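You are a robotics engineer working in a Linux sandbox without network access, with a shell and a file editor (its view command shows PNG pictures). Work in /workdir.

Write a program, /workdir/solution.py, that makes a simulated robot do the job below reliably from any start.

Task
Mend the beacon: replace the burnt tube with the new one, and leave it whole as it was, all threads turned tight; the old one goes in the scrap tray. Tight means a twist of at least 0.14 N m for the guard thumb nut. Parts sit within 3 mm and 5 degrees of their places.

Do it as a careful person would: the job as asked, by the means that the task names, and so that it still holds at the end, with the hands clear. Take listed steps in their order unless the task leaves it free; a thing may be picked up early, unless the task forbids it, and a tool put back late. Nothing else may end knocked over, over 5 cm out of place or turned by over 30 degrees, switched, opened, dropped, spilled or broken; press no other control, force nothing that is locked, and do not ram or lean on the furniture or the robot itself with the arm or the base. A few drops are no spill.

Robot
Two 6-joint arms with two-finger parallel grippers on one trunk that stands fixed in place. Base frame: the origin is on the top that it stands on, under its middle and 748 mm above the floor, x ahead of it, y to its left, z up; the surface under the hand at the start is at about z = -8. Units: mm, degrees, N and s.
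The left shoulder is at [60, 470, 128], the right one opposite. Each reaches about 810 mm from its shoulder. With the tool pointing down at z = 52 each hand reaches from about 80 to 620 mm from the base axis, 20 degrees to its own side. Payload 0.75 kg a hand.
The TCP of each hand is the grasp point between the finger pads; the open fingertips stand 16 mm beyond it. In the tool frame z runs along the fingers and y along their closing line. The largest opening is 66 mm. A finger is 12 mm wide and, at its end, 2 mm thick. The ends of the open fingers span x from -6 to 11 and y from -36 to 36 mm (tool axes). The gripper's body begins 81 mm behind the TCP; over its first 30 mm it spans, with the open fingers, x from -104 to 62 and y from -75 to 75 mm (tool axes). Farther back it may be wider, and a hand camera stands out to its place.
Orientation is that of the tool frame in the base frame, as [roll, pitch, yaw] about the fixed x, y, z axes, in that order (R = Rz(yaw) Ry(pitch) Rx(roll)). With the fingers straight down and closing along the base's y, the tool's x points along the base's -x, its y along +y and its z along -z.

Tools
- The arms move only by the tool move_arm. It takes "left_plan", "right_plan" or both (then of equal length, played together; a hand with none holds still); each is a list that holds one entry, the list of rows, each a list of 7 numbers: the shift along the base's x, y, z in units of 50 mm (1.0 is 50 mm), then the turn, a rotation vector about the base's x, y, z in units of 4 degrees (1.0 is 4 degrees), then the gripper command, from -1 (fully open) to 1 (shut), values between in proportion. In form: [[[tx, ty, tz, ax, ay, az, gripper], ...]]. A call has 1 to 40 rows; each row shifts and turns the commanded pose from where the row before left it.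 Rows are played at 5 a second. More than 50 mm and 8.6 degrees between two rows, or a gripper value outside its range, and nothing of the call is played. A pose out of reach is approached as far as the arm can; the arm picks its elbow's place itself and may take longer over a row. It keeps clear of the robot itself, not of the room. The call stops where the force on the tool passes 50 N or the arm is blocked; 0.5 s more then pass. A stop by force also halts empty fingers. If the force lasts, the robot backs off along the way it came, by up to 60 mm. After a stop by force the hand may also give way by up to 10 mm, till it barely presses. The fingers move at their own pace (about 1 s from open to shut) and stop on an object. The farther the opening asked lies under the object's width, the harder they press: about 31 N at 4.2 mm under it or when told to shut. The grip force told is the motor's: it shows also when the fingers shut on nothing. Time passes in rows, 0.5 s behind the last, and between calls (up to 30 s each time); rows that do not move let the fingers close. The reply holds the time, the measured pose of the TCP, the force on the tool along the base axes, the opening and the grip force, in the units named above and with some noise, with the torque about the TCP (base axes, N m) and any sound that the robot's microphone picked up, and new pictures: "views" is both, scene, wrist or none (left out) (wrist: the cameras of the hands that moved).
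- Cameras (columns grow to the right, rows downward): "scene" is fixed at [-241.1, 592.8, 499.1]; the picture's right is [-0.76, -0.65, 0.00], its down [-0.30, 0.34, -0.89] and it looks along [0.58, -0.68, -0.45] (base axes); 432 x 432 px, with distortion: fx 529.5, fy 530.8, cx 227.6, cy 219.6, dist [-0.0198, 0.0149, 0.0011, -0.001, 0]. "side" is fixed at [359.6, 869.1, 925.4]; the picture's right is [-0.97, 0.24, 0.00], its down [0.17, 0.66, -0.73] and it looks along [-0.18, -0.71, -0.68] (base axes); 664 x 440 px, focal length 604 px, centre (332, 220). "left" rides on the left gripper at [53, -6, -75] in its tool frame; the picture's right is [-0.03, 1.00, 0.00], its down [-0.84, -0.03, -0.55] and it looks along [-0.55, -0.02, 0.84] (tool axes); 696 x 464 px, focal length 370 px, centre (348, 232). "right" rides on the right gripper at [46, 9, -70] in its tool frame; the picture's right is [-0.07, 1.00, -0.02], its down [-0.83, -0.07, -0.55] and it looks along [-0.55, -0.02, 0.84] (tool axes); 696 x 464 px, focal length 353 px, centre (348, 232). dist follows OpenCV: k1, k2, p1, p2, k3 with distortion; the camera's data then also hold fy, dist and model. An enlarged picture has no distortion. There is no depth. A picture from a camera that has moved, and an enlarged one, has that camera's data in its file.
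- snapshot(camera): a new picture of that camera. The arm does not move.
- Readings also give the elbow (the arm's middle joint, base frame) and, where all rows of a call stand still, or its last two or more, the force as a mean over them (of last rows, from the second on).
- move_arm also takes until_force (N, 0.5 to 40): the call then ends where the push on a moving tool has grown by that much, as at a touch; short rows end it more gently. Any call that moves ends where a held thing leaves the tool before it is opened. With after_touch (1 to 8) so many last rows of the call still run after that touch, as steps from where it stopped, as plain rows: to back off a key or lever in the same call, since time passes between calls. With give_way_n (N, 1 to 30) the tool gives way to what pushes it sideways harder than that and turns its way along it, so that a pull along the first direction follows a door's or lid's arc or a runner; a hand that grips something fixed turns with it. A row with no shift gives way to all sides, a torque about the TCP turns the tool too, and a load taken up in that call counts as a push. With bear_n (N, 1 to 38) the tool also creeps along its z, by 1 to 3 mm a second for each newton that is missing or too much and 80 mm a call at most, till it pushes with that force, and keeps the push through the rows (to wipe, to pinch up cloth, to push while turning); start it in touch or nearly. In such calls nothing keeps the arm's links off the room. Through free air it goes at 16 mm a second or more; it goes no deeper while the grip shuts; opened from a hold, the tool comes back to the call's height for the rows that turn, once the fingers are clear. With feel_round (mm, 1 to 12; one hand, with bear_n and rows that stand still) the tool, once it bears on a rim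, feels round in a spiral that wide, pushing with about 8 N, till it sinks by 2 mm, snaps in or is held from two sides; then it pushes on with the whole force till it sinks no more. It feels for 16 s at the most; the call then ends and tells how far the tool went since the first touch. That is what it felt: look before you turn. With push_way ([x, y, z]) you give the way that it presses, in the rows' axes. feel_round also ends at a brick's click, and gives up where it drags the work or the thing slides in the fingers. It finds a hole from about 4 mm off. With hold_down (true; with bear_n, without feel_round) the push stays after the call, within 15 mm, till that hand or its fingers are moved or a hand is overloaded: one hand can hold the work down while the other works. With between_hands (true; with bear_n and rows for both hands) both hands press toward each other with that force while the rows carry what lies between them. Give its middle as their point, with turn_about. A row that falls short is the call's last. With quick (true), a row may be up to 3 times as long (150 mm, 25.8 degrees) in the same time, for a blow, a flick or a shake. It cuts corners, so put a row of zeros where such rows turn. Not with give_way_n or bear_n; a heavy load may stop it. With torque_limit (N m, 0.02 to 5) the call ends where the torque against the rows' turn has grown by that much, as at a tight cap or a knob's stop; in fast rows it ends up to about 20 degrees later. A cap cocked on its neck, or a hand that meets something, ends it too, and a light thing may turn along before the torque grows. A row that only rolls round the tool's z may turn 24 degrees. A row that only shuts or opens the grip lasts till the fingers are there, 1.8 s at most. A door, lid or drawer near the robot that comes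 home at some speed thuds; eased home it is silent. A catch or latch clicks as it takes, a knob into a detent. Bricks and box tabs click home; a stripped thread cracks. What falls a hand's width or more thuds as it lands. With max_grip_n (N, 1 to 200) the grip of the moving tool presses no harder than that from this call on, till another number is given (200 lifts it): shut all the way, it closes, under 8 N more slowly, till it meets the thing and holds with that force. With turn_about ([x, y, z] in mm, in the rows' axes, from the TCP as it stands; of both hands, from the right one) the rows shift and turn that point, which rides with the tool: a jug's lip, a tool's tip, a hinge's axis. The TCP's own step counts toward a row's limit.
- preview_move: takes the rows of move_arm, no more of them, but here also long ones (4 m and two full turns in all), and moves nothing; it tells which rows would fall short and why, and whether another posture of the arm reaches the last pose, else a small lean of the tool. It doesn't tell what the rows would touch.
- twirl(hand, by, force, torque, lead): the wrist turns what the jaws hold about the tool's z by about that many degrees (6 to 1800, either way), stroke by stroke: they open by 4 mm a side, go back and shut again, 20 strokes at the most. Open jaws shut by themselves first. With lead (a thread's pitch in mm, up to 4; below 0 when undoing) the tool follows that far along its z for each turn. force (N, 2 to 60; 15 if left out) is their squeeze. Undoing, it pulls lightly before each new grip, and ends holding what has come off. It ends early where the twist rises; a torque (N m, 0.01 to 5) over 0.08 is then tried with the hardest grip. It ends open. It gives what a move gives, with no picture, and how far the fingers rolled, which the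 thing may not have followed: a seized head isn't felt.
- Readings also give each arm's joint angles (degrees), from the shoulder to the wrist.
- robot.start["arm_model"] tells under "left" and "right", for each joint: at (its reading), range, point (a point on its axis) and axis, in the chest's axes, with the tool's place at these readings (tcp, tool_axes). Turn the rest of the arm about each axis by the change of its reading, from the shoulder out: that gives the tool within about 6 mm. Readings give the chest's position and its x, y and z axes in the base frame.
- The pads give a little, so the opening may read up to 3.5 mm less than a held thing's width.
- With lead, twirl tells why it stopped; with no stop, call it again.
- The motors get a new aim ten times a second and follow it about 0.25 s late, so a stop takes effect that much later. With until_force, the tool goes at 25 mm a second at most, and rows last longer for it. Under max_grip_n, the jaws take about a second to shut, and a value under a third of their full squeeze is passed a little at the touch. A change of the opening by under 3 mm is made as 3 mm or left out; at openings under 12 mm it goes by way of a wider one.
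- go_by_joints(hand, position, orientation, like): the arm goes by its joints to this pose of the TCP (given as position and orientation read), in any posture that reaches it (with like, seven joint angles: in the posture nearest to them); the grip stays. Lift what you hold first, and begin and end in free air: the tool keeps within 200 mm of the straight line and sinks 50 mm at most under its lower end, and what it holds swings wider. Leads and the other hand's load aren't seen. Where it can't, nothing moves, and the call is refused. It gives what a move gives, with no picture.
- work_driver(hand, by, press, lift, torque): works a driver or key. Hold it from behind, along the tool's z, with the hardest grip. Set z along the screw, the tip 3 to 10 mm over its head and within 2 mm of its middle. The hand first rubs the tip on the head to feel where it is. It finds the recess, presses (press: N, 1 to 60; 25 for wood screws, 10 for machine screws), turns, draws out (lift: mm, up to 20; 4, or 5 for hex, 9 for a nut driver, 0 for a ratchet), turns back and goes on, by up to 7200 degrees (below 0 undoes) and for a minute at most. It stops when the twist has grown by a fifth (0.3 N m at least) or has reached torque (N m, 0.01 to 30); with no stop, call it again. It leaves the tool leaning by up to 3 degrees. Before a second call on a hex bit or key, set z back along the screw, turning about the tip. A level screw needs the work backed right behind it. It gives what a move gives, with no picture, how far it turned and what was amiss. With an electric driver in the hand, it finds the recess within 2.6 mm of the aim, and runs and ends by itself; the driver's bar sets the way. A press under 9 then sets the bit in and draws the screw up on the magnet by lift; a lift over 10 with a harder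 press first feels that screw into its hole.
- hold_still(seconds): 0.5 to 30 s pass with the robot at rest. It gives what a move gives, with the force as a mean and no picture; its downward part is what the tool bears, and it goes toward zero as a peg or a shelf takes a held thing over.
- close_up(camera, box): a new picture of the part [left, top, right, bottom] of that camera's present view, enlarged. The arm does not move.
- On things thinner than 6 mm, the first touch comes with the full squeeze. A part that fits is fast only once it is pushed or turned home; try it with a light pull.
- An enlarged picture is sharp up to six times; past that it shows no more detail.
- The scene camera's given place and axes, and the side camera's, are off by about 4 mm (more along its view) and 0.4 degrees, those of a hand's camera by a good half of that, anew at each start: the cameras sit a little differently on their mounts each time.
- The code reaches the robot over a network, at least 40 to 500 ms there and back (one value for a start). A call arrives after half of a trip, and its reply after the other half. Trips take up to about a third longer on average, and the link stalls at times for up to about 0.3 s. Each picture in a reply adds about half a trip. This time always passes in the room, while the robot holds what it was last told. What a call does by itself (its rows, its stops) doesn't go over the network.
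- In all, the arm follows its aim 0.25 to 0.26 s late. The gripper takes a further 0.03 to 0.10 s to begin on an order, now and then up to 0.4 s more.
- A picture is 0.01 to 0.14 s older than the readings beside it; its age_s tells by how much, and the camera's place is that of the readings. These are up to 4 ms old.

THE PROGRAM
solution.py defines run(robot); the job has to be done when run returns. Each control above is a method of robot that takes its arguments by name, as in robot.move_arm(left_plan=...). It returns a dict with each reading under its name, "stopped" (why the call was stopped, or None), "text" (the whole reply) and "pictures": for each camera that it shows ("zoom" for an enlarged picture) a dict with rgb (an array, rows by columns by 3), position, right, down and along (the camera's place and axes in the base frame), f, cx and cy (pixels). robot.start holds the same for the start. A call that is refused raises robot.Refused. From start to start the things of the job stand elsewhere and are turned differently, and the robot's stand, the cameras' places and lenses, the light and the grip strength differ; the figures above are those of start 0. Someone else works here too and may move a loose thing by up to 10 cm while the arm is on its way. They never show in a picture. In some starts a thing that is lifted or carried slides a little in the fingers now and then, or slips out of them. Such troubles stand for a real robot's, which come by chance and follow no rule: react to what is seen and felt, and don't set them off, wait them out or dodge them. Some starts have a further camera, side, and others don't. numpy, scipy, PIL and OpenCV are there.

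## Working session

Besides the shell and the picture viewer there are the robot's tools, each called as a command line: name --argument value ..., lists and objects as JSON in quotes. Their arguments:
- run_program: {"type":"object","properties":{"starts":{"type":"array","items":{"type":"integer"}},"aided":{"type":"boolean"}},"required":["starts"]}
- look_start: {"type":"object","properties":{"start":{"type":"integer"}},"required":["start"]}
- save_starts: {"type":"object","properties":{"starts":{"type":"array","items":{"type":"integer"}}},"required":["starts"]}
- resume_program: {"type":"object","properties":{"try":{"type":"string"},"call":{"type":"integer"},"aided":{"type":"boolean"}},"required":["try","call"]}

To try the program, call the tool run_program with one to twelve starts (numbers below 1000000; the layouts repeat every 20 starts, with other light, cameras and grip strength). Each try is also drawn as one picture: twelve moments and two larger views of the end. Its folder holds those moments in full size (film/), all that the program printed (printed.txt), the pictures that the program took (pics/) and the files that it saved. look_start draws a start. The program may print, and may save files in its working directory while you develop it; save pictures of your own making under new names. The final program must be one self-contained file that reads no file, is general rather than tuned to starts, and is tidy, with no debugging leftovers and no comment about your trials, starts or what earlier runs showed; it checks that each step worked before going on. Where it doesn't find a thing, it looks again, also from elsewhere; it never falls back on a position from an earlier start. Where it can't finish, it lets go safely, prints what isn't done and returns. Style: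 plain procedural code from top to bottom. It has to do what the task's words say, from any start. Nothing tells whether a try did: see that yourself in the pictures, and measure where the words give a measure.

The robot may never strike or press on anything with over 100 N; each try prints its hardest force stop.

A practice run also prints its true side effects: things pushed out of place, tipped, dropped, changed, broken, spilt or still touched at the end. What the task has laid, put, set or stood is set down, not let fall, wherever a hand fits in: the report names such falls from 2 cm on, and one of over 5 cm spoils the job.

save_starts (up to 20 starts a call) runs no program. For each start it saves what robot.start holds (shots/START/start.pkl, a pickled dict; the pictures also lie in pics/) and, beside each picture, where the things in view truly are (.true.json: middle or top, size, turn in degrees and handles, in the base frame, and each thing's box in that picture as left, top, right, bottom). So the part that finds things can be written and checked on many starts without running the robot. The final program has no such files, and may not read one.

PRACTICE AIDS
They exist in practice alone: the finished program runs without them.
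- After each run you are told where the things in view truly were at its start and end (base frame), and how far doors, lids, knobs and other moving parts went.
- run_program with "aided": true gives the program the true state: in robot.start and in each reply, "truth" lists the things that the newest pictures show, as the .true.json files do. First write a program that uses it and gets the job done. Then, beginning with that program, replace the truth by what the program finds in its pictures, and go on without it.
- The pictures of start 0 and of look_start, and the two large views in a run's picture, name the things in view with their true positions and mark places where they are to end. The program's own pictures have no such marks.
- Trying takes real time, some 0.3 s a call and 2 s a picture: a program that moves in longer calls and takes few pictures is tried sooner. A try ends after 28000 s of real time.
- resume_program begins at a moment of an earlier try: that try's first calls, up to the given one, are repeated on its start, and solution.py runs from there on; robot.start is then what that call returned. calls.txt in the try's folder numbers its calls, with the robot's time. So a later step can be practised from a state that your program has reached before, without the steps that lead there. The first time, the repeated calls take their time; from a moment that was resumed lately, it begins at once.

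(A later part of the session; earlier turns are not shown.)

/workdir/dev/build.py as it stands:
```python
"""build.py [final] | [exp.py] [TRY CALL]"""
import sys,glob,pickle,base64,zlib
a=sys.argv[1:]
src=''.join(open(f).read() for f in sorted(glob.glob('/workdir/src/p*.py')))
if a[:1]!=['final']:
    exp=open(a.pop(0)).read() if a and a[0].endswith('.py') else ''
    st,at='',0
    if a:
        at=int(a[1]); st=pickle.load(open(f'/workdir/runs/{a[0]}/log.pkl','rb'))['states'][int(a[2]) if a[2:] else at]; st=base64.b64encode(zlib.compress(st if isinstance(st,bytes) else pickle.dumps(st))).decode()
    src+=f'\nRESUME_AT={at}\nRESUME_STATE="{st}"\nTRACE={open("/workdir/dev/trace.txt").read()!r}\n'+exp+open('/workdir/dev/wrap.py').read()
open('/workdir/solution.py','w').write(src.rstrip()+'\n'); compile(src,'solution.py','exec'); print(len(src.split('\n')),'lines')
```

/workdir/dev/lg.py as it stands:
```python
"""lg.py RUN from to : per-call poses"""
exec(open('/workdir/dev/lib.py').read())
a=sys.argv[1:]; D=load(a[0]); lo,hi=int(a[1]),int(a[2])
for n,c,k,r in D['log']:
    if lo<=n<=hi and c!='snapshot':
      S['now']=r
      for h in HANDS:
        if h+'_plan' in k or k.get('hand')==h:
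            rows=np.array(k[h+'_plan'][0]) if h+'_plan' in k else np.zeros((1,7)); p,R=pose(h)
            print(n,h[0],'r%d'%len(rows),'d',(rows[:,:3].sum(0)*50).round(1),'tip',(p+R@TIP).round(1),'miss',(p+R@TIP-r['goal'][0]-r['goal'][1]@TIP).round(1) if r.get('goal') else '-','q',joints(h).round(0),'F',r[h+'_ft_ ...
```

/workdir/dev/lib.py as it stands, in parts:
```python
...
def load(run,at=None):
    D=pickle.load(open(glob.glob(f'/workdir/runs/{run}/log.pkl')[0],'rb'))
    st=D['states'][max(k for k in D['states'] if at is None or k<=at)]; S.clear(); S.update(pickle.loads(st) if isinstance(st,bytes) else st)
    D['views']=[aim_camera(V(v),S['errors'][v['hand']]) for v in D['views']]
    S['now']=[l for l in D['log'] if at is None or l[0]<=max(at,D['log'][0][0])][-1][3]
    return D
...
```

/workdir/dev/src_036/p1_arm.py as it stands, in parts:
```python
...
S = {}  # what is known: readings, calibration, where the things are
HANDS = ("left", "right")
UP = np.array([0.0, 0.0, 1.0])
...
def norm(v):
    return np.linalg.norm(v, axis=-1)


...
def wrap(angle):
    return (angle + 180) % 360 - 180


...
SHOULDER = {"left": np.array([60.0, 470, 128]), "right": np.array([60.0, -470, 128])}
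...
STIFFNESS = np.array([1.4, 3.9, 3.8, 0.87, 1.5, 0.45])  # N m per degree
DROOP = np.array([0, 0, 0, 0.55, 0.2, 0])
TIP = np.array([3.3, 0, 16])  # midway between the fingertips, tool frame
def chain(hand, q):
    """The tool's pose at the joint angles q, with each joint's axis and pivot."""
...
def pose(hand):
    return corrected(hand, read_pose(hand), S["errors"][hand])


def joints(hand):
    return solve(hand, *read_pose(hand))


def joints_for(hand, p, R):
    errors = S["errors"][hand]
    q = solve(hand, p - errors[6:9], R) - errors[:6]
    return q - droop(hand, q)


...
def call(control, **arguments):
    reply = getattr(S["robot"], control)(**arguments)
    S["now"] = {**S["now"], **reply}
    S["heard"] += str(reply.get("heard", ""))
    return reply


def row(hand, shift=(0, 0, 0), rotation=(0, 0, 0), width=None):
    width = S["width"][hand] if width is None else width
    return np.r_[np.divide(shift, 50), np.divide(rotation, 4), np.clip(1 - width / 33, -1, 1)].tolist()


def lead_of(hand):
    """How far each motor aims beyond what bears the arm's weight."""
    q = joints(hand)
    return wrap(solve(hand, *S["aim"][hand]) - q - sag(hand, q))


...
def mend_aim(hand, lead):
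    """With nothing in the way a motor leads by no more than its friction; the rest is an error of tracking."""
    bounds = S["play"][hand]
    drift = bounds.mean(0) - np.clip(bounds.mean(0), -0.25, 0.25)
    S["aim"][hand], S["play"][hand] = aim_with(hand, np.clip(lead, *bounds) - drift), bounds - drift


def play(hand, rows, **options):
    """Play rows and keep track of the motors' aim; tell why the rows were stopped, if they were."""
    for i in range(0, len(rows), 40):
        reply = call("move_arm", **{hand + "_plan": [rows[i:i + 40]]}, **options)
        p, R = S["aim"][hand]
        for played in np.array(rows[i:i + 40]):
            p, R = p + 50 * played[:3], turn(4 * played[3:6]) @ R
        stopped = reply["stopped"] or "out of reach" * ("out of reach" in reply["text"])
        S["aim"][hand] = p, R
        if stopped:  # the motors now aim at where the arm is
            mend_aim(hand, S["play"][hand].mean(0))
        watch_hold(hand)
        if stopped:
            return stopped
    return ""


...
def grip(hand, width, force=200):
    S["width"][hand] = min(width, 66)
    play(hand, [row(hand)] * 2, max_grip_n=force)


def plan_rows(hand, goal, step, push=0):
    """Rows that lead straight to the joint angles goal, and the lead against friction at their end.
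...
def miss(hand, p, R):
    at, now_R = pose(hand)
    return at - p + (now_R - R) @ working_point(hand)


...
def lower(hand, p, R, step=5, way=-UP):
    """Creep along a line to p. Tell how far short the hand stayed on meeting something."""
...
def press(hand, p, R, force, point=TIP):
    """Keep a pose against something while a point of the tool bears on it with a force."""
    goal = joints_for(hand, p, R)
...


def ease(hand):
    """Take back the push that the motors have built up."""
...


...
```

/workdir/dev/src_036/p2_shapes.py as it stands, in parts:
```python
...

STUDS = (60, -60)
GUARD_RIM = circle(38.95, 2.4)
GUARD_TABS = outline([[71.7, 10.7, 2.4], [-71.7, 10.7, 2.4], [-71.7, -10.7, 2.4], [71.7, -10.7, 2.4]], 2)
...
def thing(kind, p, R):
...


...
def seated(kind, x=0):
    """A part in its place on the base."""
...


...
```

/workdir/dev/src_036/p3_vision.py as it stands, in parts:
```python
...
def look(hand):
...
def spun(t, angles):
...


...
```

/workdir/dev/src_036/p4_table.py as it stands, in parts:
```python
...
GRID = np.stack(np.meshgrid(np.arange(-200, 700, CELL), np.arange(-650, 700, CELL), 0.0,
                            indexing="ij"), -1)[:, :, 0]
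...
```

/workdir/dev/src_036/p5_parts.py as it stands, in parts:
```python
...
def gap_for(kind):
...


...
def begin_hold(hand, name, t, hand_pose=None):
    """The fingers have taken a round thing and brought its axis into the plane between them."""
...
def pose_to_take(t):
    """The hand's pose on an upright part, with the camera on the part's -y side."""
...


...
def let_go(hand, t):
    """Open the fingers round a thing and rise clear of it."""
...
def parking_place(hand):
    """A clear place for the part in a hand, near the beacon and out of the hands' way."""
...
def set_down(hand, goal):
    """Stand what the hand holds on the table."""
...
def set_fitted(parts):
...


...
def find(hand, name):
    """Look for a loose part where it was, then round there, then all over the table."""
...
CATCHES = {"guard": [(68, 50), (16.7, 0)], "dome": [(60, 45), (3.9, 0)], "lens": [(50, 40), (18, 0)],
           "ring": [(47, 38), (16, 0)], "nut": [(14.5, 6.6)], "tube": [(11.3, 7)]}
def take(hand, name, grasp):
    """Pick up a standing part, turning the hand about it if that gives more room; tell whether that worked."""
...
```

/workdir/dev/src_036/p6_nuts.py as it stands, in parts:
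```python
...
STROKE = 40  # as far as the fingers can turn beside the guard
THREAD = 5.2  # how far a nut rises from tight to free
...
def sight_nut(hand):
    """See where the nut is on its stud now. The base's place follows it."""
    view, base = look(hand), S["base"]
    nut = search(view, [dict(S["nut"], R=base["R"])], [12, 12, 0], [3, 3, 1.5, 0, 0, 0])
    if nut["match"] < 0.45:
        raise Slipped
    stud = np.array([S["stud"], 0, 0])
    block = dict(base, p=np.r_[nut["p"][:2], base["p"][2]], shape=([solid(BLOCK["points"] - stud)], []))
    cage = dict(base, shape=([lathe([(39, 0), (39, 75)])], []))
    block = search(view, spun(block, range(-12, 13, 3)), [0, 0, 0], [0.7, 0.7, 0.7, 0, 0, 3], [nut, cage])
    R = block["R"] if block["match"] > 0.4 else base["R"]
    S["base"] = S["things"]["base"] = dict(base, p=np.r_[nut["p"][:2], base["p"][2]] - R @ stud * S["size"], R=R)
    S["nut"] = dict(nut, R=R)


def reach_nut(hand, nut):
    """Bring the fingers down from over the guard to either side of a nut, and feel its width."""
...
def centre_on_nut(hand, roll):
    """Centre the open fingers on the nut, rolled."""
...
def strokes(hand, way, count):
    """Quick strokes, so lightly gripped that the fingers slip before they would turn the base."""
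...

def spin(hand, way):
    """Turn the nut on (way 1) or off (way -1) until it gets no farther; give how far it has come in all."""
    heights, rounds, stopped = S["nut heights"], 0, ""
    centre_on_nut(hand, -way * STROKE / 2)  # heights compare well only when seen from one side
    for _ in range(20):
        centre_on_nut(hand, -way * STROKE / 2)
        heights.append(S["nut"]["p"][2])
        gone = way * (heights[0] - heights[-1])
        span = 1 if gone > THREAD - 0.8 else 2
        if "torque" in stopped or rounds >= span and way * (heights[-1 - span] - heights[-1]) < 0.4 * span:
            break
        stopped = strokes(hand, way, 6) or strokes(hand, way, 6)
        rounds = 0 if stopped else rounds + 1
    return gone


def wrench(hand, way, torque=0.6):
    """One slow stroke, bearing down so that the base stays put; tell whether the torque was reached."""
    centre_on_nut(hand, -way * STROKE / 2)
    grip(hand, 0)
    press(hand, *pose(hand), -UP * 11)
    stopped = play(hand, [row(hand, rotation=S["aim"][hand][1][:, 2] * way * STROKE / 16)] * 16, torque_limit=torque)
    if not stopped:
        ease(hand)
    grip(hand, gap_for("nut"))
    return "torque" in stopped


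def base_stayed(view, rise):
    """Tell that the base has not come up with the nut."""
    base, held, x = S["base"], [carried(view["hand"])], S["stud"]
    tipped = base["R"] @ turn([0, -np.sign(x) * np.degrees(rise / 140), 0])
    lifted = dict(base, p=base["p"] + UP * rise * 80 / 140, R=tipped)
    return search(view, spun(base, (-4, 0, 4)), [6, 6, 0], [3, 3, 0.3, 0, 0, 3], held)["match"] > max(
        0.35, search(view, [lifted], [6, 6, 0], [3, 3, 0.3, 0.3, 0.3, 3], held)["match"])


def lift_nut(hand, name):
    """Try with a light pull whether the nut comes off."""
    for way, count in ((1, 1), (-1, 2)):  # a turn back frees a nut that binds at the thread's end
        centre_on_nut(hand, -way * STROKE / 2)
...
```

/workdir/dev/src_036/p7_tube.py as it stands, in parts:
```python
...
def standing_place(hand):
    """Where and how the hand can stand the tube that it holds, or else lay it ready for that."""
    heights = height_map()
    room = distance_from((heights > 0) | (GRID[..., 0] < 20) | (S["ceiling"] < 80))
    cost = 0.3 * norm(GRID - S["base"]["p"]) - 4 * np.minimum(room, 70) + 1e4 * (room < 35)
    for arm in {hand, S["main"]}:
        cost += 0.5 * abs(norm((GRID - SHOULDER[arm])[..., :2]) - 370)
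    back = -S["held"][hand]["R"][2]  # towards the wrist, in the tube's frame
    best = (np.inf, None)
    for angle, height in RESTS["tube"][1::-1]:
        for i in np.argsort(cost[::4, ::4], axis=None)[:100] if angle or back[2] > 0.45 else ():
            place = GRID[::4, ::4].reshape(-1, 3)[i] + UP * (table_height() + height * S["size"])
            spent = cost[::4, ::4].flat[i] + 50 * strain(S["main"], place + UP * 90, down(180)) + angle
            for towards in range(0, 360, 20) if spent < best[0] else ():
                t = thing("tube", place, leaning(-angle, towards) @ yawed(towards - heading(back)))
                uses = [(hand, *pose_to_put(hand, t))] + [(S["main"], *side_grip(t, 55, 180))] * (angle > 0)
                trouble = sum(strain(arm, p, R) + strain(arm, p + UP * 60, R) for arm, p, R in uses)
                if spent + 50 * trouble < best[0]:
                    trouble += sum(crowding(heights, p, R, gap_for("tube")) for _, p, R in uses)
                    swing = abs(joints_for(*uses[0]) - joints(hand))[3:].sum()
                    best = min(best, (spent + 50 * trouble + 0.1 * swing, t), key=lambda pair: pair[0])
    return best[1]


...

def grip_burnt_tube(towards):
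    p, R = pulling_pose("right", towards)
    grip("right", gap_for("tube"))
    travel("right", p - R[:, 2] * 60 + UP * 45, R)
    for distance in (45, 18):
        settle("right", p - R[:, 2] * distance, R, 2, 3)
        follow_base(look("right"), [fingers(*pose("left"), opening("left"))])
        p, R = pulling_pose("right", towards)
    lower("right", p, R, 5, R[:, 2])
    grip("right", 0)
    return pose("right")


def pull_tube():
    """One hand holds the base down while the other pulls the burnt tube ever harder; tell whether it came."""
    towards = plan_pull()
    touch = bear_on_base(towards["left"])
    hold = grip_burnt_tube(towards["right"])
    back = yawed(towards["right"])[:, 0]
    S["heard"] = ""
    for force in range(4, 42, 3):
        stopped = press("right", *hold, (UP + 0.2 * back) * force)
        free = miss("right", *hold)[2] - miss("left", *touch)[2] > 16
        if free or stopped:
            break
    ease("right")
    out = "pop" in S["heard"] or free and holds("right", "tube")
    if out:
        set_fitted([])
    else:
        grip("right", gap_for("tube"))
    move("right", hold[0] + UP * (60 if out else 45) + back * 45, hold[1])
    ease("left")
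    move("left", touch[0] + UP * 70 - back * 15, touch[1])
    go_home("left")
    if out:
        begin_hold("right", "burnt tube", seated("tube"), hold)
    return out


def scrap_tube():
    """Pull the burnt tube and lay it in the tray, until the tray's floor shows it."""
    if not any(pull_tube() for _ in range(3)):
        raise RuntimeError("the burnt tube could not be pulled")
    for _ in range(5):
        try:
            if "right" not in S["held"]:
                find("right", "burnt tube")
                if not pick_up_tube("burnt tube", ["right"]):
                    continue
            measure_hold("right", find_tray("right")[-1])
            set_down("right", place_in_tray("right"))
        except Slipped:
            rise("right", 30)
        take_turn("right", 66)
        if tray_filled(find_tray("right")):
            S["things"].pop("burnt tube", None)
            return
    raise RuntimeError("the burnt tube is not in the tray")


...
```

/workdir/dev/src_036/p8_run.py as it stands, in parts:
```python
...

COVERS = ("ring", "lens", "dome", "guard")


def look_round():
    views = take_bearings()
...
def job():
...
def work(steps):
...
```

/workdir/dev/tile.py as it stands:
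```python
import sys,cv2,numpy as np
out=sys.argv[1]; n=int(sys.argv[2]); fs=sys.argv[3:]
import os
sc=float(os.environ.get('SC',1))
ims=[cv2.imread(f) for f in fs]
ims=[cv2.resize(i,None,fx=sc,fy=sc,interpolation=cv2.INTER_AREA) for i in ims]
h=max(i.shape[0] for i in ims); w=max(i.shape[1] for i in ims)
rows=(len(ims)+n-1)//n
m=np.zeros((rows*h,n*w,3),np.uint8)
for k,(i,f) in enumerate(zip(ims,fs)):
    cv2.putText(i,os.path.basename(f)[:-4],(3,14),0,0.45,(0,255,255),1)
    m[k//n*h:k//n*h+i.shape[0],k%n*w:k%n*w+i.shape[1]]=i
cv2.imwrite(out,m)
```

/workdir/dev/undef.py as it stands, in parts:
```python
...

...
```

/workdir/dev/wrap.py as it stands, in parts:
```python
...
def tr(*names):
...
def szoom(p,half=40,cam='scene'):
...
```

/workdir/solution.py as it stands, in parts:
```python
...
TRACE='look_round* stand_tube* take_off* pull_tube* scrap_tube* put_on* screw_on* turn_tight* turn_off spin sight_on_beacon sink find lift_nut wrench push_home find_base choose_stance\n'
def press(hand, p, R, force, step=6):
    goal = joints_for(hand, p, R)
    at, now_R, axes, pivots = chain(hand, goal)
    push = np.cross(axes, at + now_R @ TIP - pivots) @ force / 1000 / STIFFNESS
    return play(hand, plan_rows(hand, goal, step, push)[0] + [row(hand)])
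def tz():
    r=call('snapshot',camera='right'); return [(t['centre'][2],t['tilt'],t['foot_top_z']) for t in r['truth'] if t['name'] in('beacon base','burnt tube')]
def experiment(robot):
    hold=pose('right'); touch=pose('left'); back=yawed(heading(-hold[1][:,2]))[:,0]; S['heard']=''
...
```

resume_program --try "036_start24" --call 539 --aided true

```text
start 24: the program ran to its end; ended at 984 s after 26 calls; force stops 0; side effects: beacon burnt is still touched; beacon base is still touched; picture: runs/038_start24/film.png
truly, at the start (base frame, mm): beacon base middle [151.0, 179.0, 25.0], turned -29.0 degrees; new tube middle [265.0, 234.0, 12.0], turned -110.0 degrees; amber dome middle [151.0, 179.0, 68.0], turned -29.0 degrees; wire guard middle [151.0, 179.0, 81.0], turned -29.0 degrees; guard thumb nut middle [100.0, 207.0, 46.0], turned -173.0 degrees; guard thumb nut middle [202.0, 150.0, 46.0], turned 95.0 degrees; scrap top [354.0, -195.0, 1.0], turned -94.0 degrees; fuse bin middle [355.0, 619.0, 58.0], turned -77.0 degrees; spare tube holder middle [247.0, 396.0, 7.0], turned -123.0 degrees; alarm clock middle [662.0, -427.0, 71.0], turned -59.0 degrees; scrap tray middle [354.0, -195.0, 15.0], turned -94.0 degrees; leaflet middle [463.0, 181.0, 126.0], turned -75.0 degrees
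truly, at the end (base frame, mm): beacon base middle [156.0, 180.0, 25.0], turned -27.0 degrees; new tube middle [103.0, -87.0, 27.0], turned 49.0 degrees; reflector ring middle [82.0, 102.0, 4.0], turned -28.0 degrees; clear inner lens middle [293.0, 252.0, 26.0], turned 63.0 degrees; amber dome middle [231.0, 11.0, 34.0], turned -28.0 degrees; wire guard middle [307.0, 102.0, 43.0], turned -27.0 degrees; guard thumb nut middle [290.0, 193.0, 4.0], turned -165.0 degrees; guard thumb nut middle [141.0, 74.0, 4.0], turned -134.0 degrees; burnt tube middle [154.0, 200.0, 129.0], turned -26.0 degrees; scrap top [354.0, -195.0, 1.0], turned -94.0 degrees; spare tube holder middle [247.0, 396.0, 7.0], turned -123.0 degrees; leaflet middle [463.0, 181.0, 126.0], turned -75.0 degrees; scrap tray middle [354.0, -195.0, 15.0], turned -94.0 degrees
10 [0.1 0.  0.1] [0. 0. 0.] [ 0.6 -2.2 -1.2 -1.2 -1.3  0.8] [0.7, 2.0, -11.5] [-0.8, 0.1, 32.3]   [(25.0, 0, [-3.0, 53.0]), (50.0, 0, [20.0, 81.0])]
    [0.  0.2 0.1]
16 [0.3 0.3 0.6] [0. 0. 0.] [ 0.7 -3.2 -1.9 -1.4 -1.5  1.3] [0.7, -5.6, -17.1] [-1.5, 0.0, 31.7]   [(25.0, 0, [-3.0, 53.0]), (51.0, 1, [20.0, 82.0])]
    [0.1 0.3 0.6]
22 [0.3 0.4 1. ] [0. 0. 0.] [ 0.7 -4.2 -2.4 -1.  -2.1  0.9] [0.4, 0.4, -20.8] [0.4, -2.4, 30.8]   [(25.0, 0, [-3.0, 53.0]), (51.0, 1, [21.0, 82.0])]
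    [0.2 0.7 1.1]
28 [0.1 1.1 1.6] [0. 0. 0.] [ 0.6 -5.2 -3.  -0.1 -2.4 -0.4] [2.0, 0.9, -22.6] [-1.4, -0.5, 32.9]   [(25.0, 0, [-3.0, 53.0]), (52.0, 2, [21.0, 83.0])]
    [-0.   1.3  1.5]
28 [0.3 1.4 2.1] [0. 0. 0.] [ 0.7 -5.2 -2.9 -0.7 -2.4  0.7] [0.1, -7.8, -25.1] [-1.1, 0.5, 33.1]   [(25.0, 0, [-3.0, 53.0]), (52.0, 2, [21.0, 84.0])]
    [0.1 1.4 2. ]
28 [0.4 1.4 2.6] [0. 0. 0.] [ 0.8 -5.1 -3.  -1.2 -2.2  1. ] [0.3, -4.8, -21.8] [-1.9, -3.3, 31.4]   [(25.0, 0, [-3.0, 53.0]), (53.0, 2, [21.0, 84.0])]
    [0.2 1.6 2.5]
28 [0.4 1.5 3. ] [ 0.   0.1 -0. ] [ 0.9 -5.  -3.  -2.  -2.1  1.7] [-0.3, -5.7, -25.4] [-1.2, -1.5, 32.3]   [(25.0, 0, [-3.0, 53.0]), (53.0, 3, [22.0, 84.0])]
    [0.3 1.6 3.1]
28 [0.3 1.4 3.3] [ 0.   0.1 -0. ] [ 0.9 -4.9 -3.4 -1.2 -1.5  0.9] [1.5, -1.3, -24.2] [-2.6, -0.3, 33.2]   [(25.0, 0, [-3.0, 53.0]), (53.0, 3, [22.0, 85.0])]
    [0.2 1.5 3.3]
28 [-2.1 20.9 79.3] [ 0.   0.1 -0. ] [ 0.5 -0.5 -0.5 -1.3 -0.3  1.1] [0.2, 0.3, -3.9] [-0.4, -9.8, 24.9] pop  [(25.0, 0, [-3.0, 53.0]), (129.0, 4, [97.0, 161.0])]
```

```bash
cd /workdir && cat > /tmp/e.py <<'E'
import sys; sys.path.insert(0,'dev'); from ed import *
put('''def press(hand, p, R, force, step=6):
    """Keep a pose against something while the fingertips bear on it with a force."""
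    goal = joints_for(hand, p, R)
    at, now_R, axes, pivots = chain(hand, goal)
    push = np.cross(axes, at + now_R @ TIP - pivots) @ force / 1000 / STIFFNESS
    push /= max(1, abs(push).max() / MOST_PUSH)
    return play(hand, plan_rows(hand, goal, step, push)[0] + [row(hand)])
''')
sub('''DROOP = np''','''MOST_PUSH = 4.9  # a motor that aims farther beyond its joint counts as blocked
DROOP = np''')
sub('''        if stopped:  # the motors now aim at where the arm is
            mend_aim(hand, S["play"][hand].mean(0))
''','''        for arm in HANDS if reply["stopped"] else [hand] * bool(stopped):  # its motors now aim at where it is
            mend_aim(arm, S["play"][arm].mean(0))
''')
put('''def tug(hold, touch, way):
    """Tug at the burnt tube, harder whenever it has not given; tell whether the right hand got free."""
    force, risen = 4, 0
    for _ in range(30):
        stopped = press("right", *hold, way * force, 25)
        before, risen = risen, miss("right", *hold)[2] - miss("left", *touch)[2]
        ease("right")
        if risen > 16 or stopped:
            break
        force = min(34, force + 3 * (risen - before < 0.6))
    return risen > 16
''',after='grip_burnt_tube')
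sub('''    for force in range(4, 42, 3):
        stopped = press("right", *hold, (UP + 0.2 * back) * force)
        free = miss("right", *hold)[2] - miss("left", *touch)[2] > 16
        if free or stopped:
            break
    ease("right")
''','''    free = tug(hold, touch, UP + 0.2 * back)
''')
sub('pulls the burnt tube ever harder; tell','pulls the burnt tube; tell')
sub('any(pull_tube() for _ in range(3))','any(pull_tube() for _ in range(4))')
sub('''        cost += 0.5 * abs(norm((GRID - SHOULDER[arm])[..., :2]) - 370)
''','''        cost += (norm((GRID - SHOULDER[arm])[..., :2]) - 370) ** 2 / 120
''')
E
python /tmp/e.py; cat > dev/exp.py <<'E'
def experiment(robot):
    hand='left'; t=seated('dome'); t['p']=np.array([278.8,92.1,33.1])
    p, R = pose_to_take(t)
    begin_hold(hand,'dome',t)
    set_fitted([part for part in S["fitted"] if part[0] != 'dome'])
    look(hand)
    lower(hand, p + UP * 20, R, 7, UP); look(hand); szoom(t['p']+UP*60,50)
    lower(hand, p + UP * 72 * S["size"], R, 20, UP); look(hand); szoom(t['p']+UP*60,50); tr('lens','dome')
    call('hold_still',seconds=5); look(hand); szoom(t['p']+UP*60,50); tr('lens','dome')
E
python dev/build.py dev/exp.py 036_start30 332
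```

```text
2062 lines
```

resume_program --try "036_start30" --call 332 --aided true

```text
start 30: the program ran to its end; ended at 640 s after 20 calls; force stops 0; side effects: beacon dome is still touched; picture: runs/039_start30/film.png
truly, at the start (base frame, mm): beacon base middle [287.0, 93.0, 27.0], turned -120.0 degrees; new tube middle [290.0, 226.0, 14.0], turned -38.0 degrees; amber dome middle [286.0, 92.0, 73.0], turned -120.0 degrees; wire guard middle [287.0, 93.0, 87.0], turned -120.0 degrees; guard thumb nut middle [318.0, 147.0, 49.0], turned -120.0 degrees; guard thumb nut middle [255.0, 40.0, 50.0], turned -166.0 degrees; scrap top [229.0, -145.0, 2.0], turned -171.0 degrees; spare tube holder middle [380.0, 284.0, 8.0], turned -45.0 degrees; leaflet middle [512.0, -22.0, 139.0], turned -107.0 degrees; scrap tray middle [229.0, -145.0, 14.0], turned -171.0 degrees; fuse bin middle [634.0, 415.0, 61.0], turned -82.0 degrees
truly, at the end (base frame, mm): beacon base middle [282.0, 97.0, 27.0], turned -120.0 degrees; new tube middle [102.0, 109.0, 30.0], turned 16.0 degrees; reflector ring middle [283.0, 97.0, 45.0], turned -120.0 degrees; clear inner lens middle [283.0, 94.0, 130.0], turned -120.0 degrees; amber dome middle [283.0, 94.0, 148.0], turned -120.0 degrees; wire guard middle [192.0, 221.0, 46.0], turned -61.0 degrees; guard thumb nut middle [344.0, 208.0, 5.0], turned -153.0 degrees; guard thumb nut middle [177.0, 130.0, 5.0], turned -91.0 degrees; burnt tube middle [282.0, 97.0, 55.0], turned -120.0 degrees; scrap top [229.0, -145.0, 2.0], turned -171.0 degrees; leaflet middle [512.0, -22.0, 139.0], turned -107.0 degrees; spare tube holder middle [380.0, 284.0, 8.0], turned -45.0 degrees; scrap tray middle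 [229.0, -145.0, 14.0], turned -171.0 degrees; alarm clock middle [426.0, -568.0, 76.0], turned -172.0 degrees
      T clear inner lens [283.0, 94.0, 130.0] -120.0 4 [97.0, 163.0]
      T amber dome [283.0, 94.0, 148.0] -120.0 0 [109.0, 186.0]
      T clear inner lens [283.0, 94.0, 130.0] -120.0 4 [97.0, 163.0]
      T amber dome [283.0, 94.0, 148.0] -120.0 0 [109.0, 186.0]
```

```bash
cd /workdir && ls runs/039_start30/pics | grep png | tail -12 | tr '\n' ' '; SC=0.7 python dev/tile.py dev/t.png 4 $(ls runs/039_start30/pics/*left.png | tail -4) $(ls runs/039_start30/pics/*zoom*.png | tail -3)
```

```text
376_left.png 381_left.png 382_scene.png 383_zoom.png 387_left.png 388_scene.png 389_zoom.png 390_scene.png 392_left.png 393_scene.png 394_zoom.png 395_scene.png 
```

View /workdir/dev/t.png

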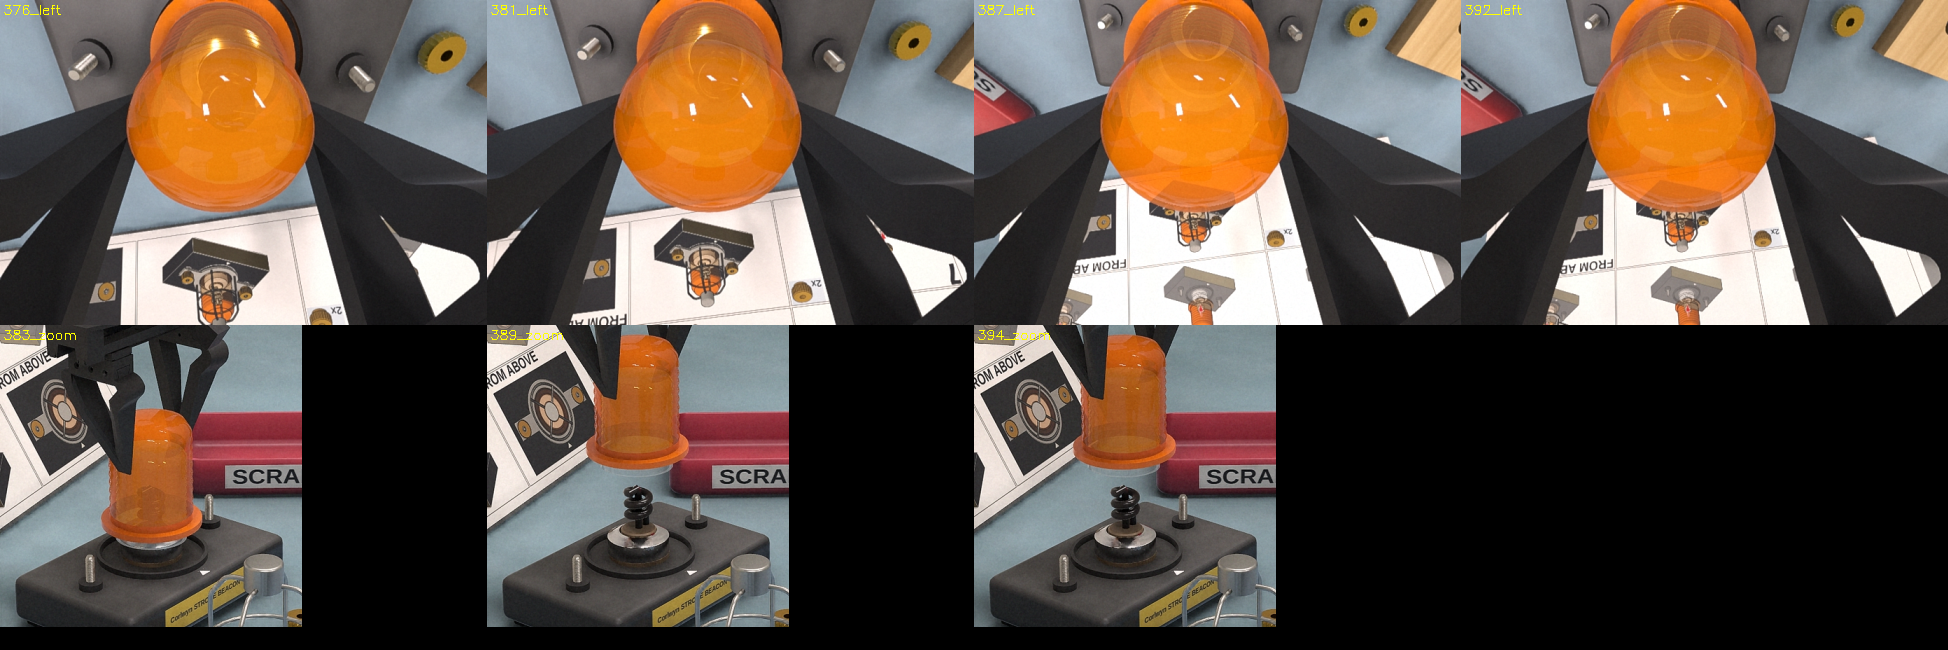

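```bash
cd /workdir && cat > /tmp/e.py <<'E'
import sys; sys.path.insert(0,'dev'); from ed import *
put('''def unwedge(hand, name):
    """A part that came off inside the one over it stays on the table when that is set aside."""
    outer = COVERS[COVERS.index(name) + 1]
    t = find(hand, outer)
    if take(hand, outer, pose_to_take):
        S["things"][name] = thing(name, t["p"], t["R"])
        set_down(hand, parking_place(hand))


def lift_off(hand, name, t):
    """Grip a part on the beacon and lift it clear, centred so as not to drag the next; tell whether that worked."""
    p, R = pose_to_take(dict(t, R=S["base"]["R"]))
    if not close_on(hand, name, t, p, R):
        if "match" not in t and name != "guard":  # it was neither seen nor felt
            unwedge(hand, name)
        return False
    set_fitted([part for part in S["fitted"] if part[0] != name])
    p = p + np.clip(0.7 * (S["base"]["p"] - t["p"]), -2, 2) * [1, 1, 0]
    lower(hand, p + UP * 20, R, 7, UP)
    lower(hand, p + UP * (CATCHES[name][0][0] + 12) * S["size"], R, 20, UP)
    return True
''',after='take')
sub('''COVERS = ("ring", "lens", "dome", "guard")


''','')
sub('''STUDS = (60, -60)
''','''COVERS = ("ring", "lens", "dome", "guard")  # from the tube outwards
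STUDS = (60, -60)
''')
E
python /tmp/e.py; cat > dev/exp.py <<'E'
def close_on(hand,name,t,p,R): begin_hold(hand,name,t); return True
def experiment(robot):
    hand='left'; t=seated('dome'); t['p']=np.array([278.8,92.1,33.1])
    lift_off(hand,'dome',t); tr('lens','dome')
E
python dev/build.py dev/exp.py 036_start30 332
```

```text
2067 lines
```

resume_program --try "036_start30" --call 332 --aided true

```text
start 30: the program ran to its end; ended at 633 s after 8 calls; force stops 0; side effects: beacon dome is still touched; picture: runs/040_start30/film.png
truly, at the start (base frame, mm): beacon base middle [287.0, 93.0, 27.0], turned -120.0 degrees; new tube middle [290.0, 226.0, 14.0], turned -38.0 degrees; amber dome middle [286.0, 92.0, 73.0], turned -120.0 degrees; wire guard middle [287.0, 93.0, 87.0], turned -120.0 degrees; guard thumb nut middle [318.0, 147.0, 49.0], turned -120.0 degrees; guard thumb nut middle [255.0, 40.0, 50.0], turned -166.0 degrees; scrap top [229.0, -145.0, 2.0], turned -171.0 degrees; spare tube holder middle [380.0, 284.0, 8.0], turned -45.0 degrees; leaflet middle [512.0, -22.0, 139.0], turned -107.0 degrees; scrap tray middle [229.0, -145.0, 14.0], turned -171.0 degrees; fuse bin middle [634.0, 415.0, 61.0], turned -82.0 degrees
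truly, at the end (base frame, mm): beacon base middle [282.0, 97.0, 27.0], turned -120.0 degrees; new tube middle [102.0, 109.0, 30.0], turned 16.0 degrees; reflector ring middle [283.0, 97.0, 45.0], turned -120.0 degrees; clear inner lens middle [282.0, 96.0, 65.0], turned -120.0 degrees; amber dome middle [283.0, 95.0, 147.0], turned -120.0 degrees; wire guard middle [192.0, 221.0, 46.0], turned -61.0 degrees; guard thumb nut middle [344.0, 208.0, 5.0], turned -153.0 degrees; guard thumb nut middle [177.0, 130.0, 5.0], turned -91.0 degrees; burnt tube middle [282.0, 97.0, 55.0], turned -120.0 degrees; scrap top [229.0, -145.0, 2.0], turned -171.0 degrees; leaflet middle [512.0, -22.0, 139.0], turned -107.0 degrees; spare tube holder middle [380.0, 284.0, 8.0], turned -45.0 degrees; scrap tray middle [229.0, -145.0, 14.0], turned -171.0 degrees; alarm clock middle [426.0, -568.0, 76.0], turned -172.0 degrees
      T clear inner lens [282.0, 96.0, 65.0] -120.0 0 [34.0, 96.0]
      T amber dome [283.0, 95.0, 147.0] -120.0 1 [109.0, 186.0]
```

```bash
cd /workdir && cat > /tmp/e.py <<'E'
import sys; sys.path.insert(0,'dev'); from ed import *
put('''def spin(hand, way):
    """Turn the nut on (way 1) or off (way -1) until it gets no farther; give how far it has come in all."""
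    heights, progress, stopped = S["nut heights"], [], ""
    centre_on_nut(hand, -way * STROKE / 2)  # heights compare well only when seen from one side
    place = S["base"]["p"]
    for _ in range(40):
        centre_on_nut(hand, -way * STROKE / 2)
        heights.append(S["nut"]["p"][2])
        gone = way * (heights[0] - heights[-1])
        progress += [gone] * (not stopped)
        span = 2 if gone > THREAD - 0.8 else 4
        stalled = len(progress) > span and gone - progress[-1 - span] < 0.2 * span
        drags_base = way > 0 and gone > THREAD - 1.7 and norm(S["base"]["p"] - place) > 4
        if "torque" in stopped or stalled or drags_base:
            break
        place = S["base"]["p"]
        stopped = strokes(hand, way, 6)
    return gone


def wrench(hand, way, torque=0.6, angle=STROKE):
    """One slow stroke, bearing down so that the base stays put; give the angle that it took to reach the torque."""
    centre_on_nut(hand, -way * STROKE / 2)
    grip(hand, 0)
    press(hand, *pose(hand), -UP * 11)
    roll, step = joints(hand)[5], S["aim"][hand][1][:, 2] * way * 2.5
    stopped = play(hand, [row(hand, rotation=step)] * round(angle / 2.5), torque_limit=torque)
    needed = abs(joints(hand)[5] - roll) if "torque" in stopped else np.inf
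    if not stopped:
        ease(hand)
    grip(hand, gap_for("nut"))
    return needed


def tighten(hand):
    """Wrench until the nut takes a torque well over the one asked, hardly turning; tell whether it took it at all."""
    least = np.inf
    for torque in (0.24, 0.24, 0.24, 0.2, 0.17, 0.17):
        least = min(least, wrench(hand, 1, torque))
        if least < 16:
            break
    return least < np.inf


def turn_tight(hand, nut):
    """Run a nut down its thread and tighten it; tell whether it is down and tight."""
    reach_nut(hand, nut)
    for _ in range(6):
        run_down = spin(hand, 1) > THREAD - 1.7
        stiff = tighten(hand)
        if stiff and run_down:
            wrench(hand, 1, angle=15)  # makes up for the recoil of a stroke that was stopped
            break
        if stiff:  # it is cocked
            wrench(hand, -1)
            wrench(hand, -1)
        S["light grip"] -= 0.4
    let_go(hand, S["nut"])
    return stiff and run_down
''')
sub('[dict(S["nut"], R=base["R"])], [12, 12, 0]','[dict(S["nut"], R=base["R"])], [15, 15, 0]')
sub('spun(block, range(-12, 13, 3))','spun(block, range(-18, 19, 3))')
E
python /tmp/e.py; cat dev/trace.txt; echo " tug unwedge tighten" >> dev/trace.txt; cat > dev/exp.py <<'E'
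def experiment(robot):
    steps=job(); work(steps[[s[0] for s in steps].index('take off the lens'):])
E
python dev/build.py dev/exp.py 036_start30 354; python dev/undef.py
```

```text
look_round* stand_tube* take_off* pull_tube* scrap_tube* put_on* screw_on* turn_tight* turn_off spin sight_on_beacon sink find lift_nut wrench push_home find_base choose_stance
2081 lines
unused ['run']
long lines 0
```

resume_program --try "036_start30" --call 354 --aided true

```text
start 30: the program ran to its end; ended at 1651 s after 801 calls; force stops 0; side effects: none; picture: runs/041_start30/film.png
truly, at the start (base frame, mm): beacon base middle [287.0, 93.0, 27.0], turned -120.0 degrees; new tube middle [290.0, 226.0, 14.0], turned -38.0 degrees; amber dome middle [286.0, 92.0, 73.0], turned -120.0 degrees; wire guard middle [287.0, 93.0, 87.0], turned -120.0 degrees; guard thumb nut middle [318.0, 147.0, 49.0], turned -120.0 degrees; guard thumb nut middle [255.0, 40.0, 50.0], turned -166.0 degrees; scrap top [229.0, -145.0, 2.0], turned -171.0 degrees; spare tube holder middle [380.0, 284.0, 8.0], turned -45.0 degrees; leaflet middle [512.0, -22.0, 139.0], turned -107.0 degrees; scrap tray middle [229.0, -145.0, 14.0], turned -171.0 degrees; fuse bin middle [634.0, 415.0, 61.0], turned -82.0 degrees
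truly, at the end (base frame, mm): beacon base middle [281.0, 98.0, 27.0], turned -118.0 degrees; new tube middle [281.0, 98.0, 54.0], turned -118.0 degrees; amber dome middle [282.0, 97.0, 73.0], turned -118.0 degrees; wire guard middle [281.0, 97.0, 87.0], turned -118.0 degrees; guard thumb nut middle [311.0, 152.0, 49.0], turned -87.0 degrees; guard thumb nut middle [252.0, 43.0, 49.0], turned 135.0 degrees; burnt tube middle [226.0, -134.0, 30.0], turned 82.0 degrees; scrap top [229.0, -145.0, 2.0], turned -171.0 degrees; spare tube holder middle [380.0, 284.0, 8.0], turned -45.0 degrees; alarm clock middle [426.0, -568.0, 76.0], turned -172.0 degrees; scrap tray middle [229.0, -145.0, 14.0], turned -171.0 degrees; fuse bin middle [634.0, 415.0, 61.0], turned -82.0 degrees; leaflet middle [512.0, -22.0, 139.0], turned -107.0 degrees
```

```bash
cd /workdir && cut -c1-130 runs/041_start30/say.txt | grep -v "MARK\|choose\|sight_on\|turn_off\|turn_tight\|sink.*True"; python dev/nt.py 041
```

```text
[372 668s]   find(left dome) -> <dome [265.4 295.2  -3.5] yaw -120.5 tilt 0.2 m 0.90>
[398 694s]   unwedge(left lens) -> None
[405 703s]   find(left lens) -> <lens [266.7 295.2  -4.4] yaw -120.5 tilt 0.4 m 0.78>
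[433 728s]   take_off(left lens) -> None
[466 760s]   take_off(left ring) -> None
[531 866s]   ! pop  [-0.01, -0.01]
[533 869s]   tug(([272.82  87.11  52.49] A) ([296.07 104.03  49.32] A) [-0.13 -0.15  1.  ]) -> True
[537 877s]   pull_tube() -> True
[570 921s]   scrap_tube() -> None
[574 929s]   find(left new tube) -> <tube [ 98.9 109.3   9.1] yaw 0.0 tilt 0.1 m 0.76>
[574 929s]   stand_tube() -> <tube [ 98.9 109.3   9.1] yaw 0.0 tilt 0.1 m 0.76>
[646 1007s]   ! snap  [-0.05, 0.08]
[649 1010s]   push_home(left) -> None
[656 1017s]   put_on(left new tube) -> None
[721 1074s]   put_on(left ring) -> None
[770 1116s]   sink(left [282.31  93.22  84.9 ] A) -> False
[801 1142s]   put_on(left lens) -> None
[852 1188s]   put_on(left dome) -> None
[914 1243s]   put_on(left guard) -> None
[940 1272s]   !  stopped in row 2 (left hand): it sank and bears again, or is held from [0.01, 0.0]
[948 1280s]   put_on(left first nut 60) -> None
[1012 1427s]   spin(left 1) -> 5.24
[1017 1433s]   !  stopped in row 4 (left hand): the torque grew by the amount asked; the [-0.27, 0.0]
[1018 1434s]   wrench(left 1 0.24) -> 7.01
[1018 1434s]   tighten(left) -> True
[1026 1443s]   wrench(left 1) -> inf
[1030 1447s]   screw_on(first nut) -> None
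[1048 1474s]   find(left second nut) -> <nut [302.  269.8  -4.3] yaw -0.0 tilt 0.0 m 0.84>
[1081 1508s]   put_on(left second nut -60) -> None
[1128 1620s]   !  stopped in row 21 (left hand): the torque grew by the amount asked; th [-0.01, 0.03]
[1136 1626s]   spin(left 1) -> 5.55
[1141 1632s]   !  stopped in row 5 (left hand): the torque grew by the amount asked; the [-0.12, -0.01]
[1142 1634s]   wrench(left 1 0.24) -> 8.11
[1142 1634s]   tighten(left) -> True
[1150 1643s]   wrench(left 1) -> inf
[1154 1647s]   screw_on(second nut) -> None
[1155 1651s] real 970.6216259002686 cpu 26.656937843
30 | +60on (-97, 22.0) 0.24:r4 T-0.27 d-3 :r99 T0.17 d-8 | -60on (50, 22.0) 0.24:r5 T-0.12 d-8 :r99 T0.19 d?
```

View /workdir/runs/041_start30/film.png

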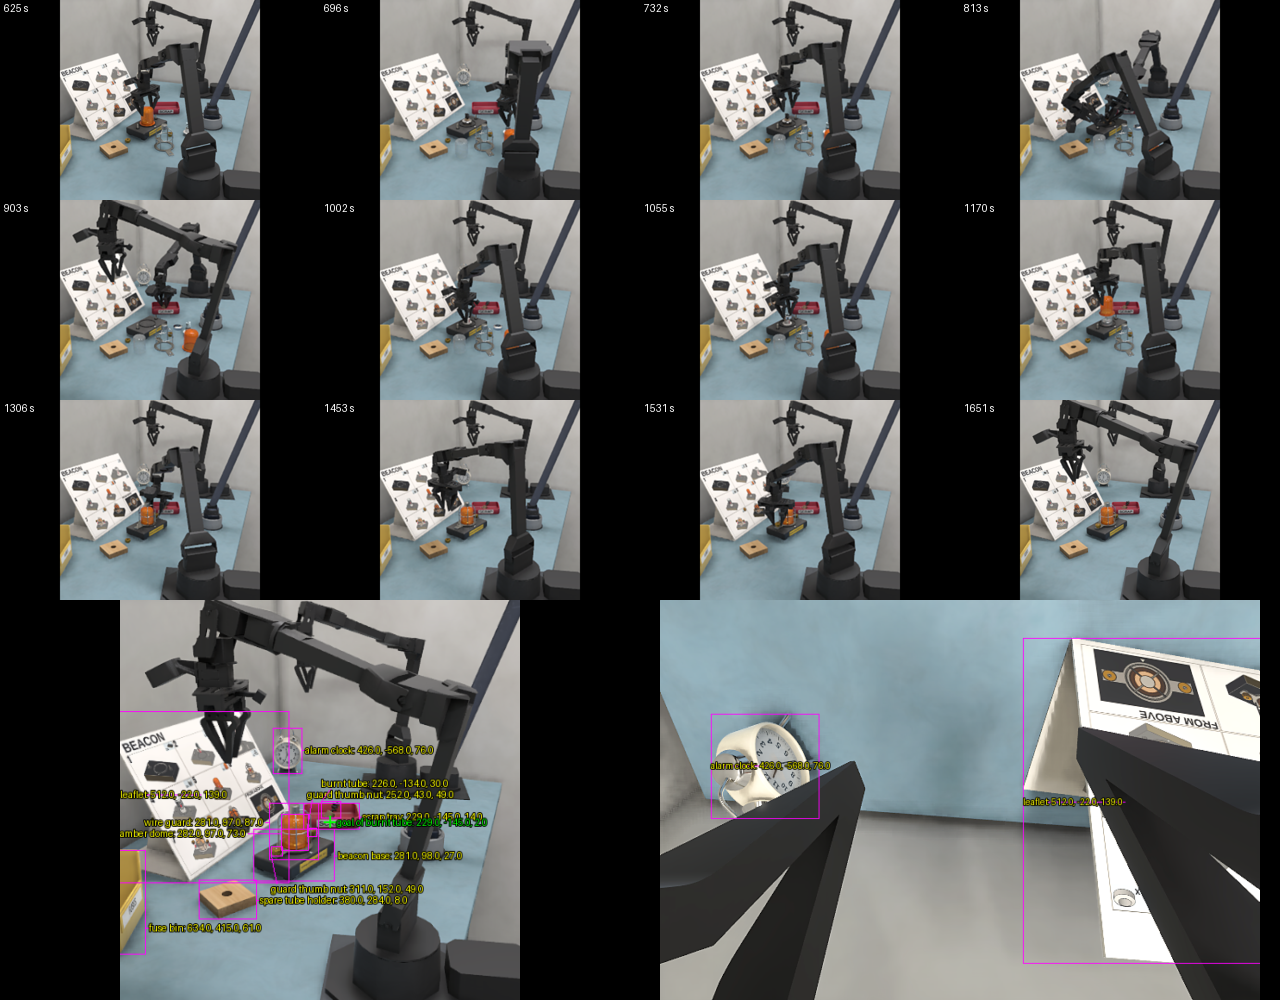

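```bash
cd /workdir && python dev/jump.py 041 | grep nut; python dev/lg.py 036_start24 124 134 | cut -c1-150; cat > dev/exp.py <<'E'
def ny(hand):
    r=call('snapshot',camera=hand); p=S['nut']['p']
    t=min((t for t in r['truth'] if 'nut' in t['name']),key=lambda t:norm(np.array(t['centre'])-p)); b=_TRUTH['beacon base']
    return wrap(t['yaw']-b['yaw']),b['yaw']
def probe(hand,way):
    centre_on_nut(hand, -way * STROKE / 2)
    grip(hand, 0)
    press(hand, *pose(hand), -UP * 11)
    y0=ny(hand); q0=joints(hand)[5]; out=['%.2f'%S['now'][hand+'_ft_torque'][2]]
    for k in range(8):
        play(hand, [row(hand, rotation=S["aim"][hand][1][:, 2] * way * 2.5)]*2+[row(hand)]*2)
        out.append('%.0f:%.2f/%.2f'%(joints(hand)[5]-q0,S['now'][hand+'_ft_torque'][2],lead_of(hand)[5]))
    y1=ny(hand); ease(hand); grip(hand,gap_for('nut'))
    print(way,'nut',y0[0],'d',wrap(y1[0]-y0[0]),'base',y1[1],'|',' '.join(out),S['heard'])
def experiment(robot):
    hand='left'; S['heard']=''
    for way in (-1,-1,-1,1,1,1,1,1,1,1,1,1,1,1,-1,-1): probe(hand,way)
E
grep -n "wrench" runs/036_start24/say.txt | head -1
```

```text
124 l r3 d [-10.    2.1 -39.1] tip [204.7 149.   62.5] miss [ 1.8  0.7 -0.5] q [-64.  20.  99.  -2.  66. -30.] F [1.7, -0.9, 1.3] T 0.05 w 29.1 0.0  
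126 l r1 d [-2.  -0.3 -7. ] tip [202.6 148.8  55.6] miss [-0.   0.3  0.1] q [-64.  20.  99.  -2.  65. -30.] F [1.4, -0.4, 2.9] T -0.1 w 29.1 0.1  
127 l r1 d [-0.  -0.2 -7. ] tip [201.5 148.7  47.6] miss [-1.1  0.1 -1. ] q [-64.  21. 100.  -3.  64. -30.] F [1.4, -0.3, 1.7] T -0.06 w 29.1 0.1  
128 l r1 d [ 1.2 -0.  -4.2] tip [202.6 147.7  43.5] miss [-0.  -0.8  0.2] q [-64.  21. 101.  -3.  62. -30.] F [1.1, -0.9, 2.2] T 0.08 w 29.1 0.0  
129 l r2 d [0. 0. 0.] tip [202.9 148.5  43.1] miss - q [-64.  21. 101.  -3.  62. -30.] F [1.3, -1.1, 4.2] T 0.03 w 19.0 33.2  
130 l r2 d [0. 0. 0.] tip [202.8 148.8  42.7] miss - q [-64.  21. 101.  -3.  62. -30.] F [0.8, -1.6, 1.0] T 0.06 w 28.9 0.1  
132 l r4 d [ 2.4 -2.5  1.7] tip [204.2 149.2  42.6] miss [-0.3  0.3 -0.1] q [-64.  21. 101.  -2.  62. -10.] F [-0.5, 2.1, -0.2] T 0.05 w 28.9 0.1  
133 l r1 d [1.5 1.  2. ] tip [203.8 148.8  42.7] miss - q [-64.  21. 101.  -2.  62. -10.] F [0.6, -2.0, -0.7] T 0.01 w 28.9 0.1  
134 l r2 d [0. 0. 0.] tip [203.7 148.9  42.7] miss - q [-64.  21. 101.  -2.  62. -10.] F [-0.5, 0.2, 0.3] T -0.04 w 19.2 33.4  
11:[138 224s]   wrench(left -1) -> False
```

```bash
cd /workdir && python dev/build.py dev/exp.py 036_start24 130; python - <<'E'
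exec(open('/workdir/dev/lib.py').read())
D=load('041_start30'); last=None
for v in D['views']:
    n=[t for t in v['truth'] if 'nut' in t['name'] and t['centre'][1]>180 and t['centre'][2]<20]
    if n and n[0]['centre']!=last: print(v['n'],n[0]['centre'],n[0]['yaw'],n[0]['tilt'],v['fingers']['p'].round()); last=n[0]['centre']
    if n: ln=v['n']
    if n and 900<v['n']<1050: print('  seen',v['n'],n[0]['centre'])
E
```

```text
2096 lines
357 [344.0, 208.0, 5.0] -153.0 0 [272.  98. 129.]
  seen 907 [344.0, 208.0, 5.0]
  seen 913 [344.0, 208.0, 5.0]
  seen 918 [344.0, 208.0, 5.0]
  seen 927 [344.0, 208.0, 5.0]
  seen 930 [344.0, 208.0, 5.0]
  seen 941 [344.0, 208.0, 5.0]
  seen 947 [344.0, 208.0, 5.0]
  seen 950 [344.0, 208.0, 5.0]
  seen 955 [344.0, 208.0, 5.0]
  seen 961 [344.0, 208.0, 5.0]
  seen 964 [344.0, 208.0, 5.0]
  seen 968 [344.0, 208.0, 5.0]
  seen 972 [344.0, 208.0, 5.0]
  seen 976 [344.0, 208.0, 5.0]
  seen 980 [344.0, 208.0, 5.0]
  seen 984 [344.0, 208.0, 5.0]
  seen 988 [344.0, 208.0, 5.0]
  seen 992 [344.0, 208.0, 5.0]
  seen 996 [344.0, 208.0, 5.0]
  seen 1000 [344.0, 208.0, 5.0]
  seen 1003 [344.0, 208.0, 5.0]
  seen 1006 [344.0, 208.0, 5.0]
  seen 1010 [344.0, 208.0, 5.0]
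  seen 1013 [344.0, 208.0, 5.0]
  seen 1019 [344.0, 208.0, 5.0]
1034 [303.0, 273.0, 5.0] -146.0 0 [343. 204.  47.]
  seen 1034 [303.0, 273.0, 5.0]
  seen 1038 [303.0, 273.0, 5.0]
  seen 1040 [303.0, 273.0, 5.0]
  seen 1042 [303.0, 273.0, 5.0]
  seen 1045 [303.0, 273.0, 5.0]
  seen 1048 [303.0, 273.0, 5.0]
```

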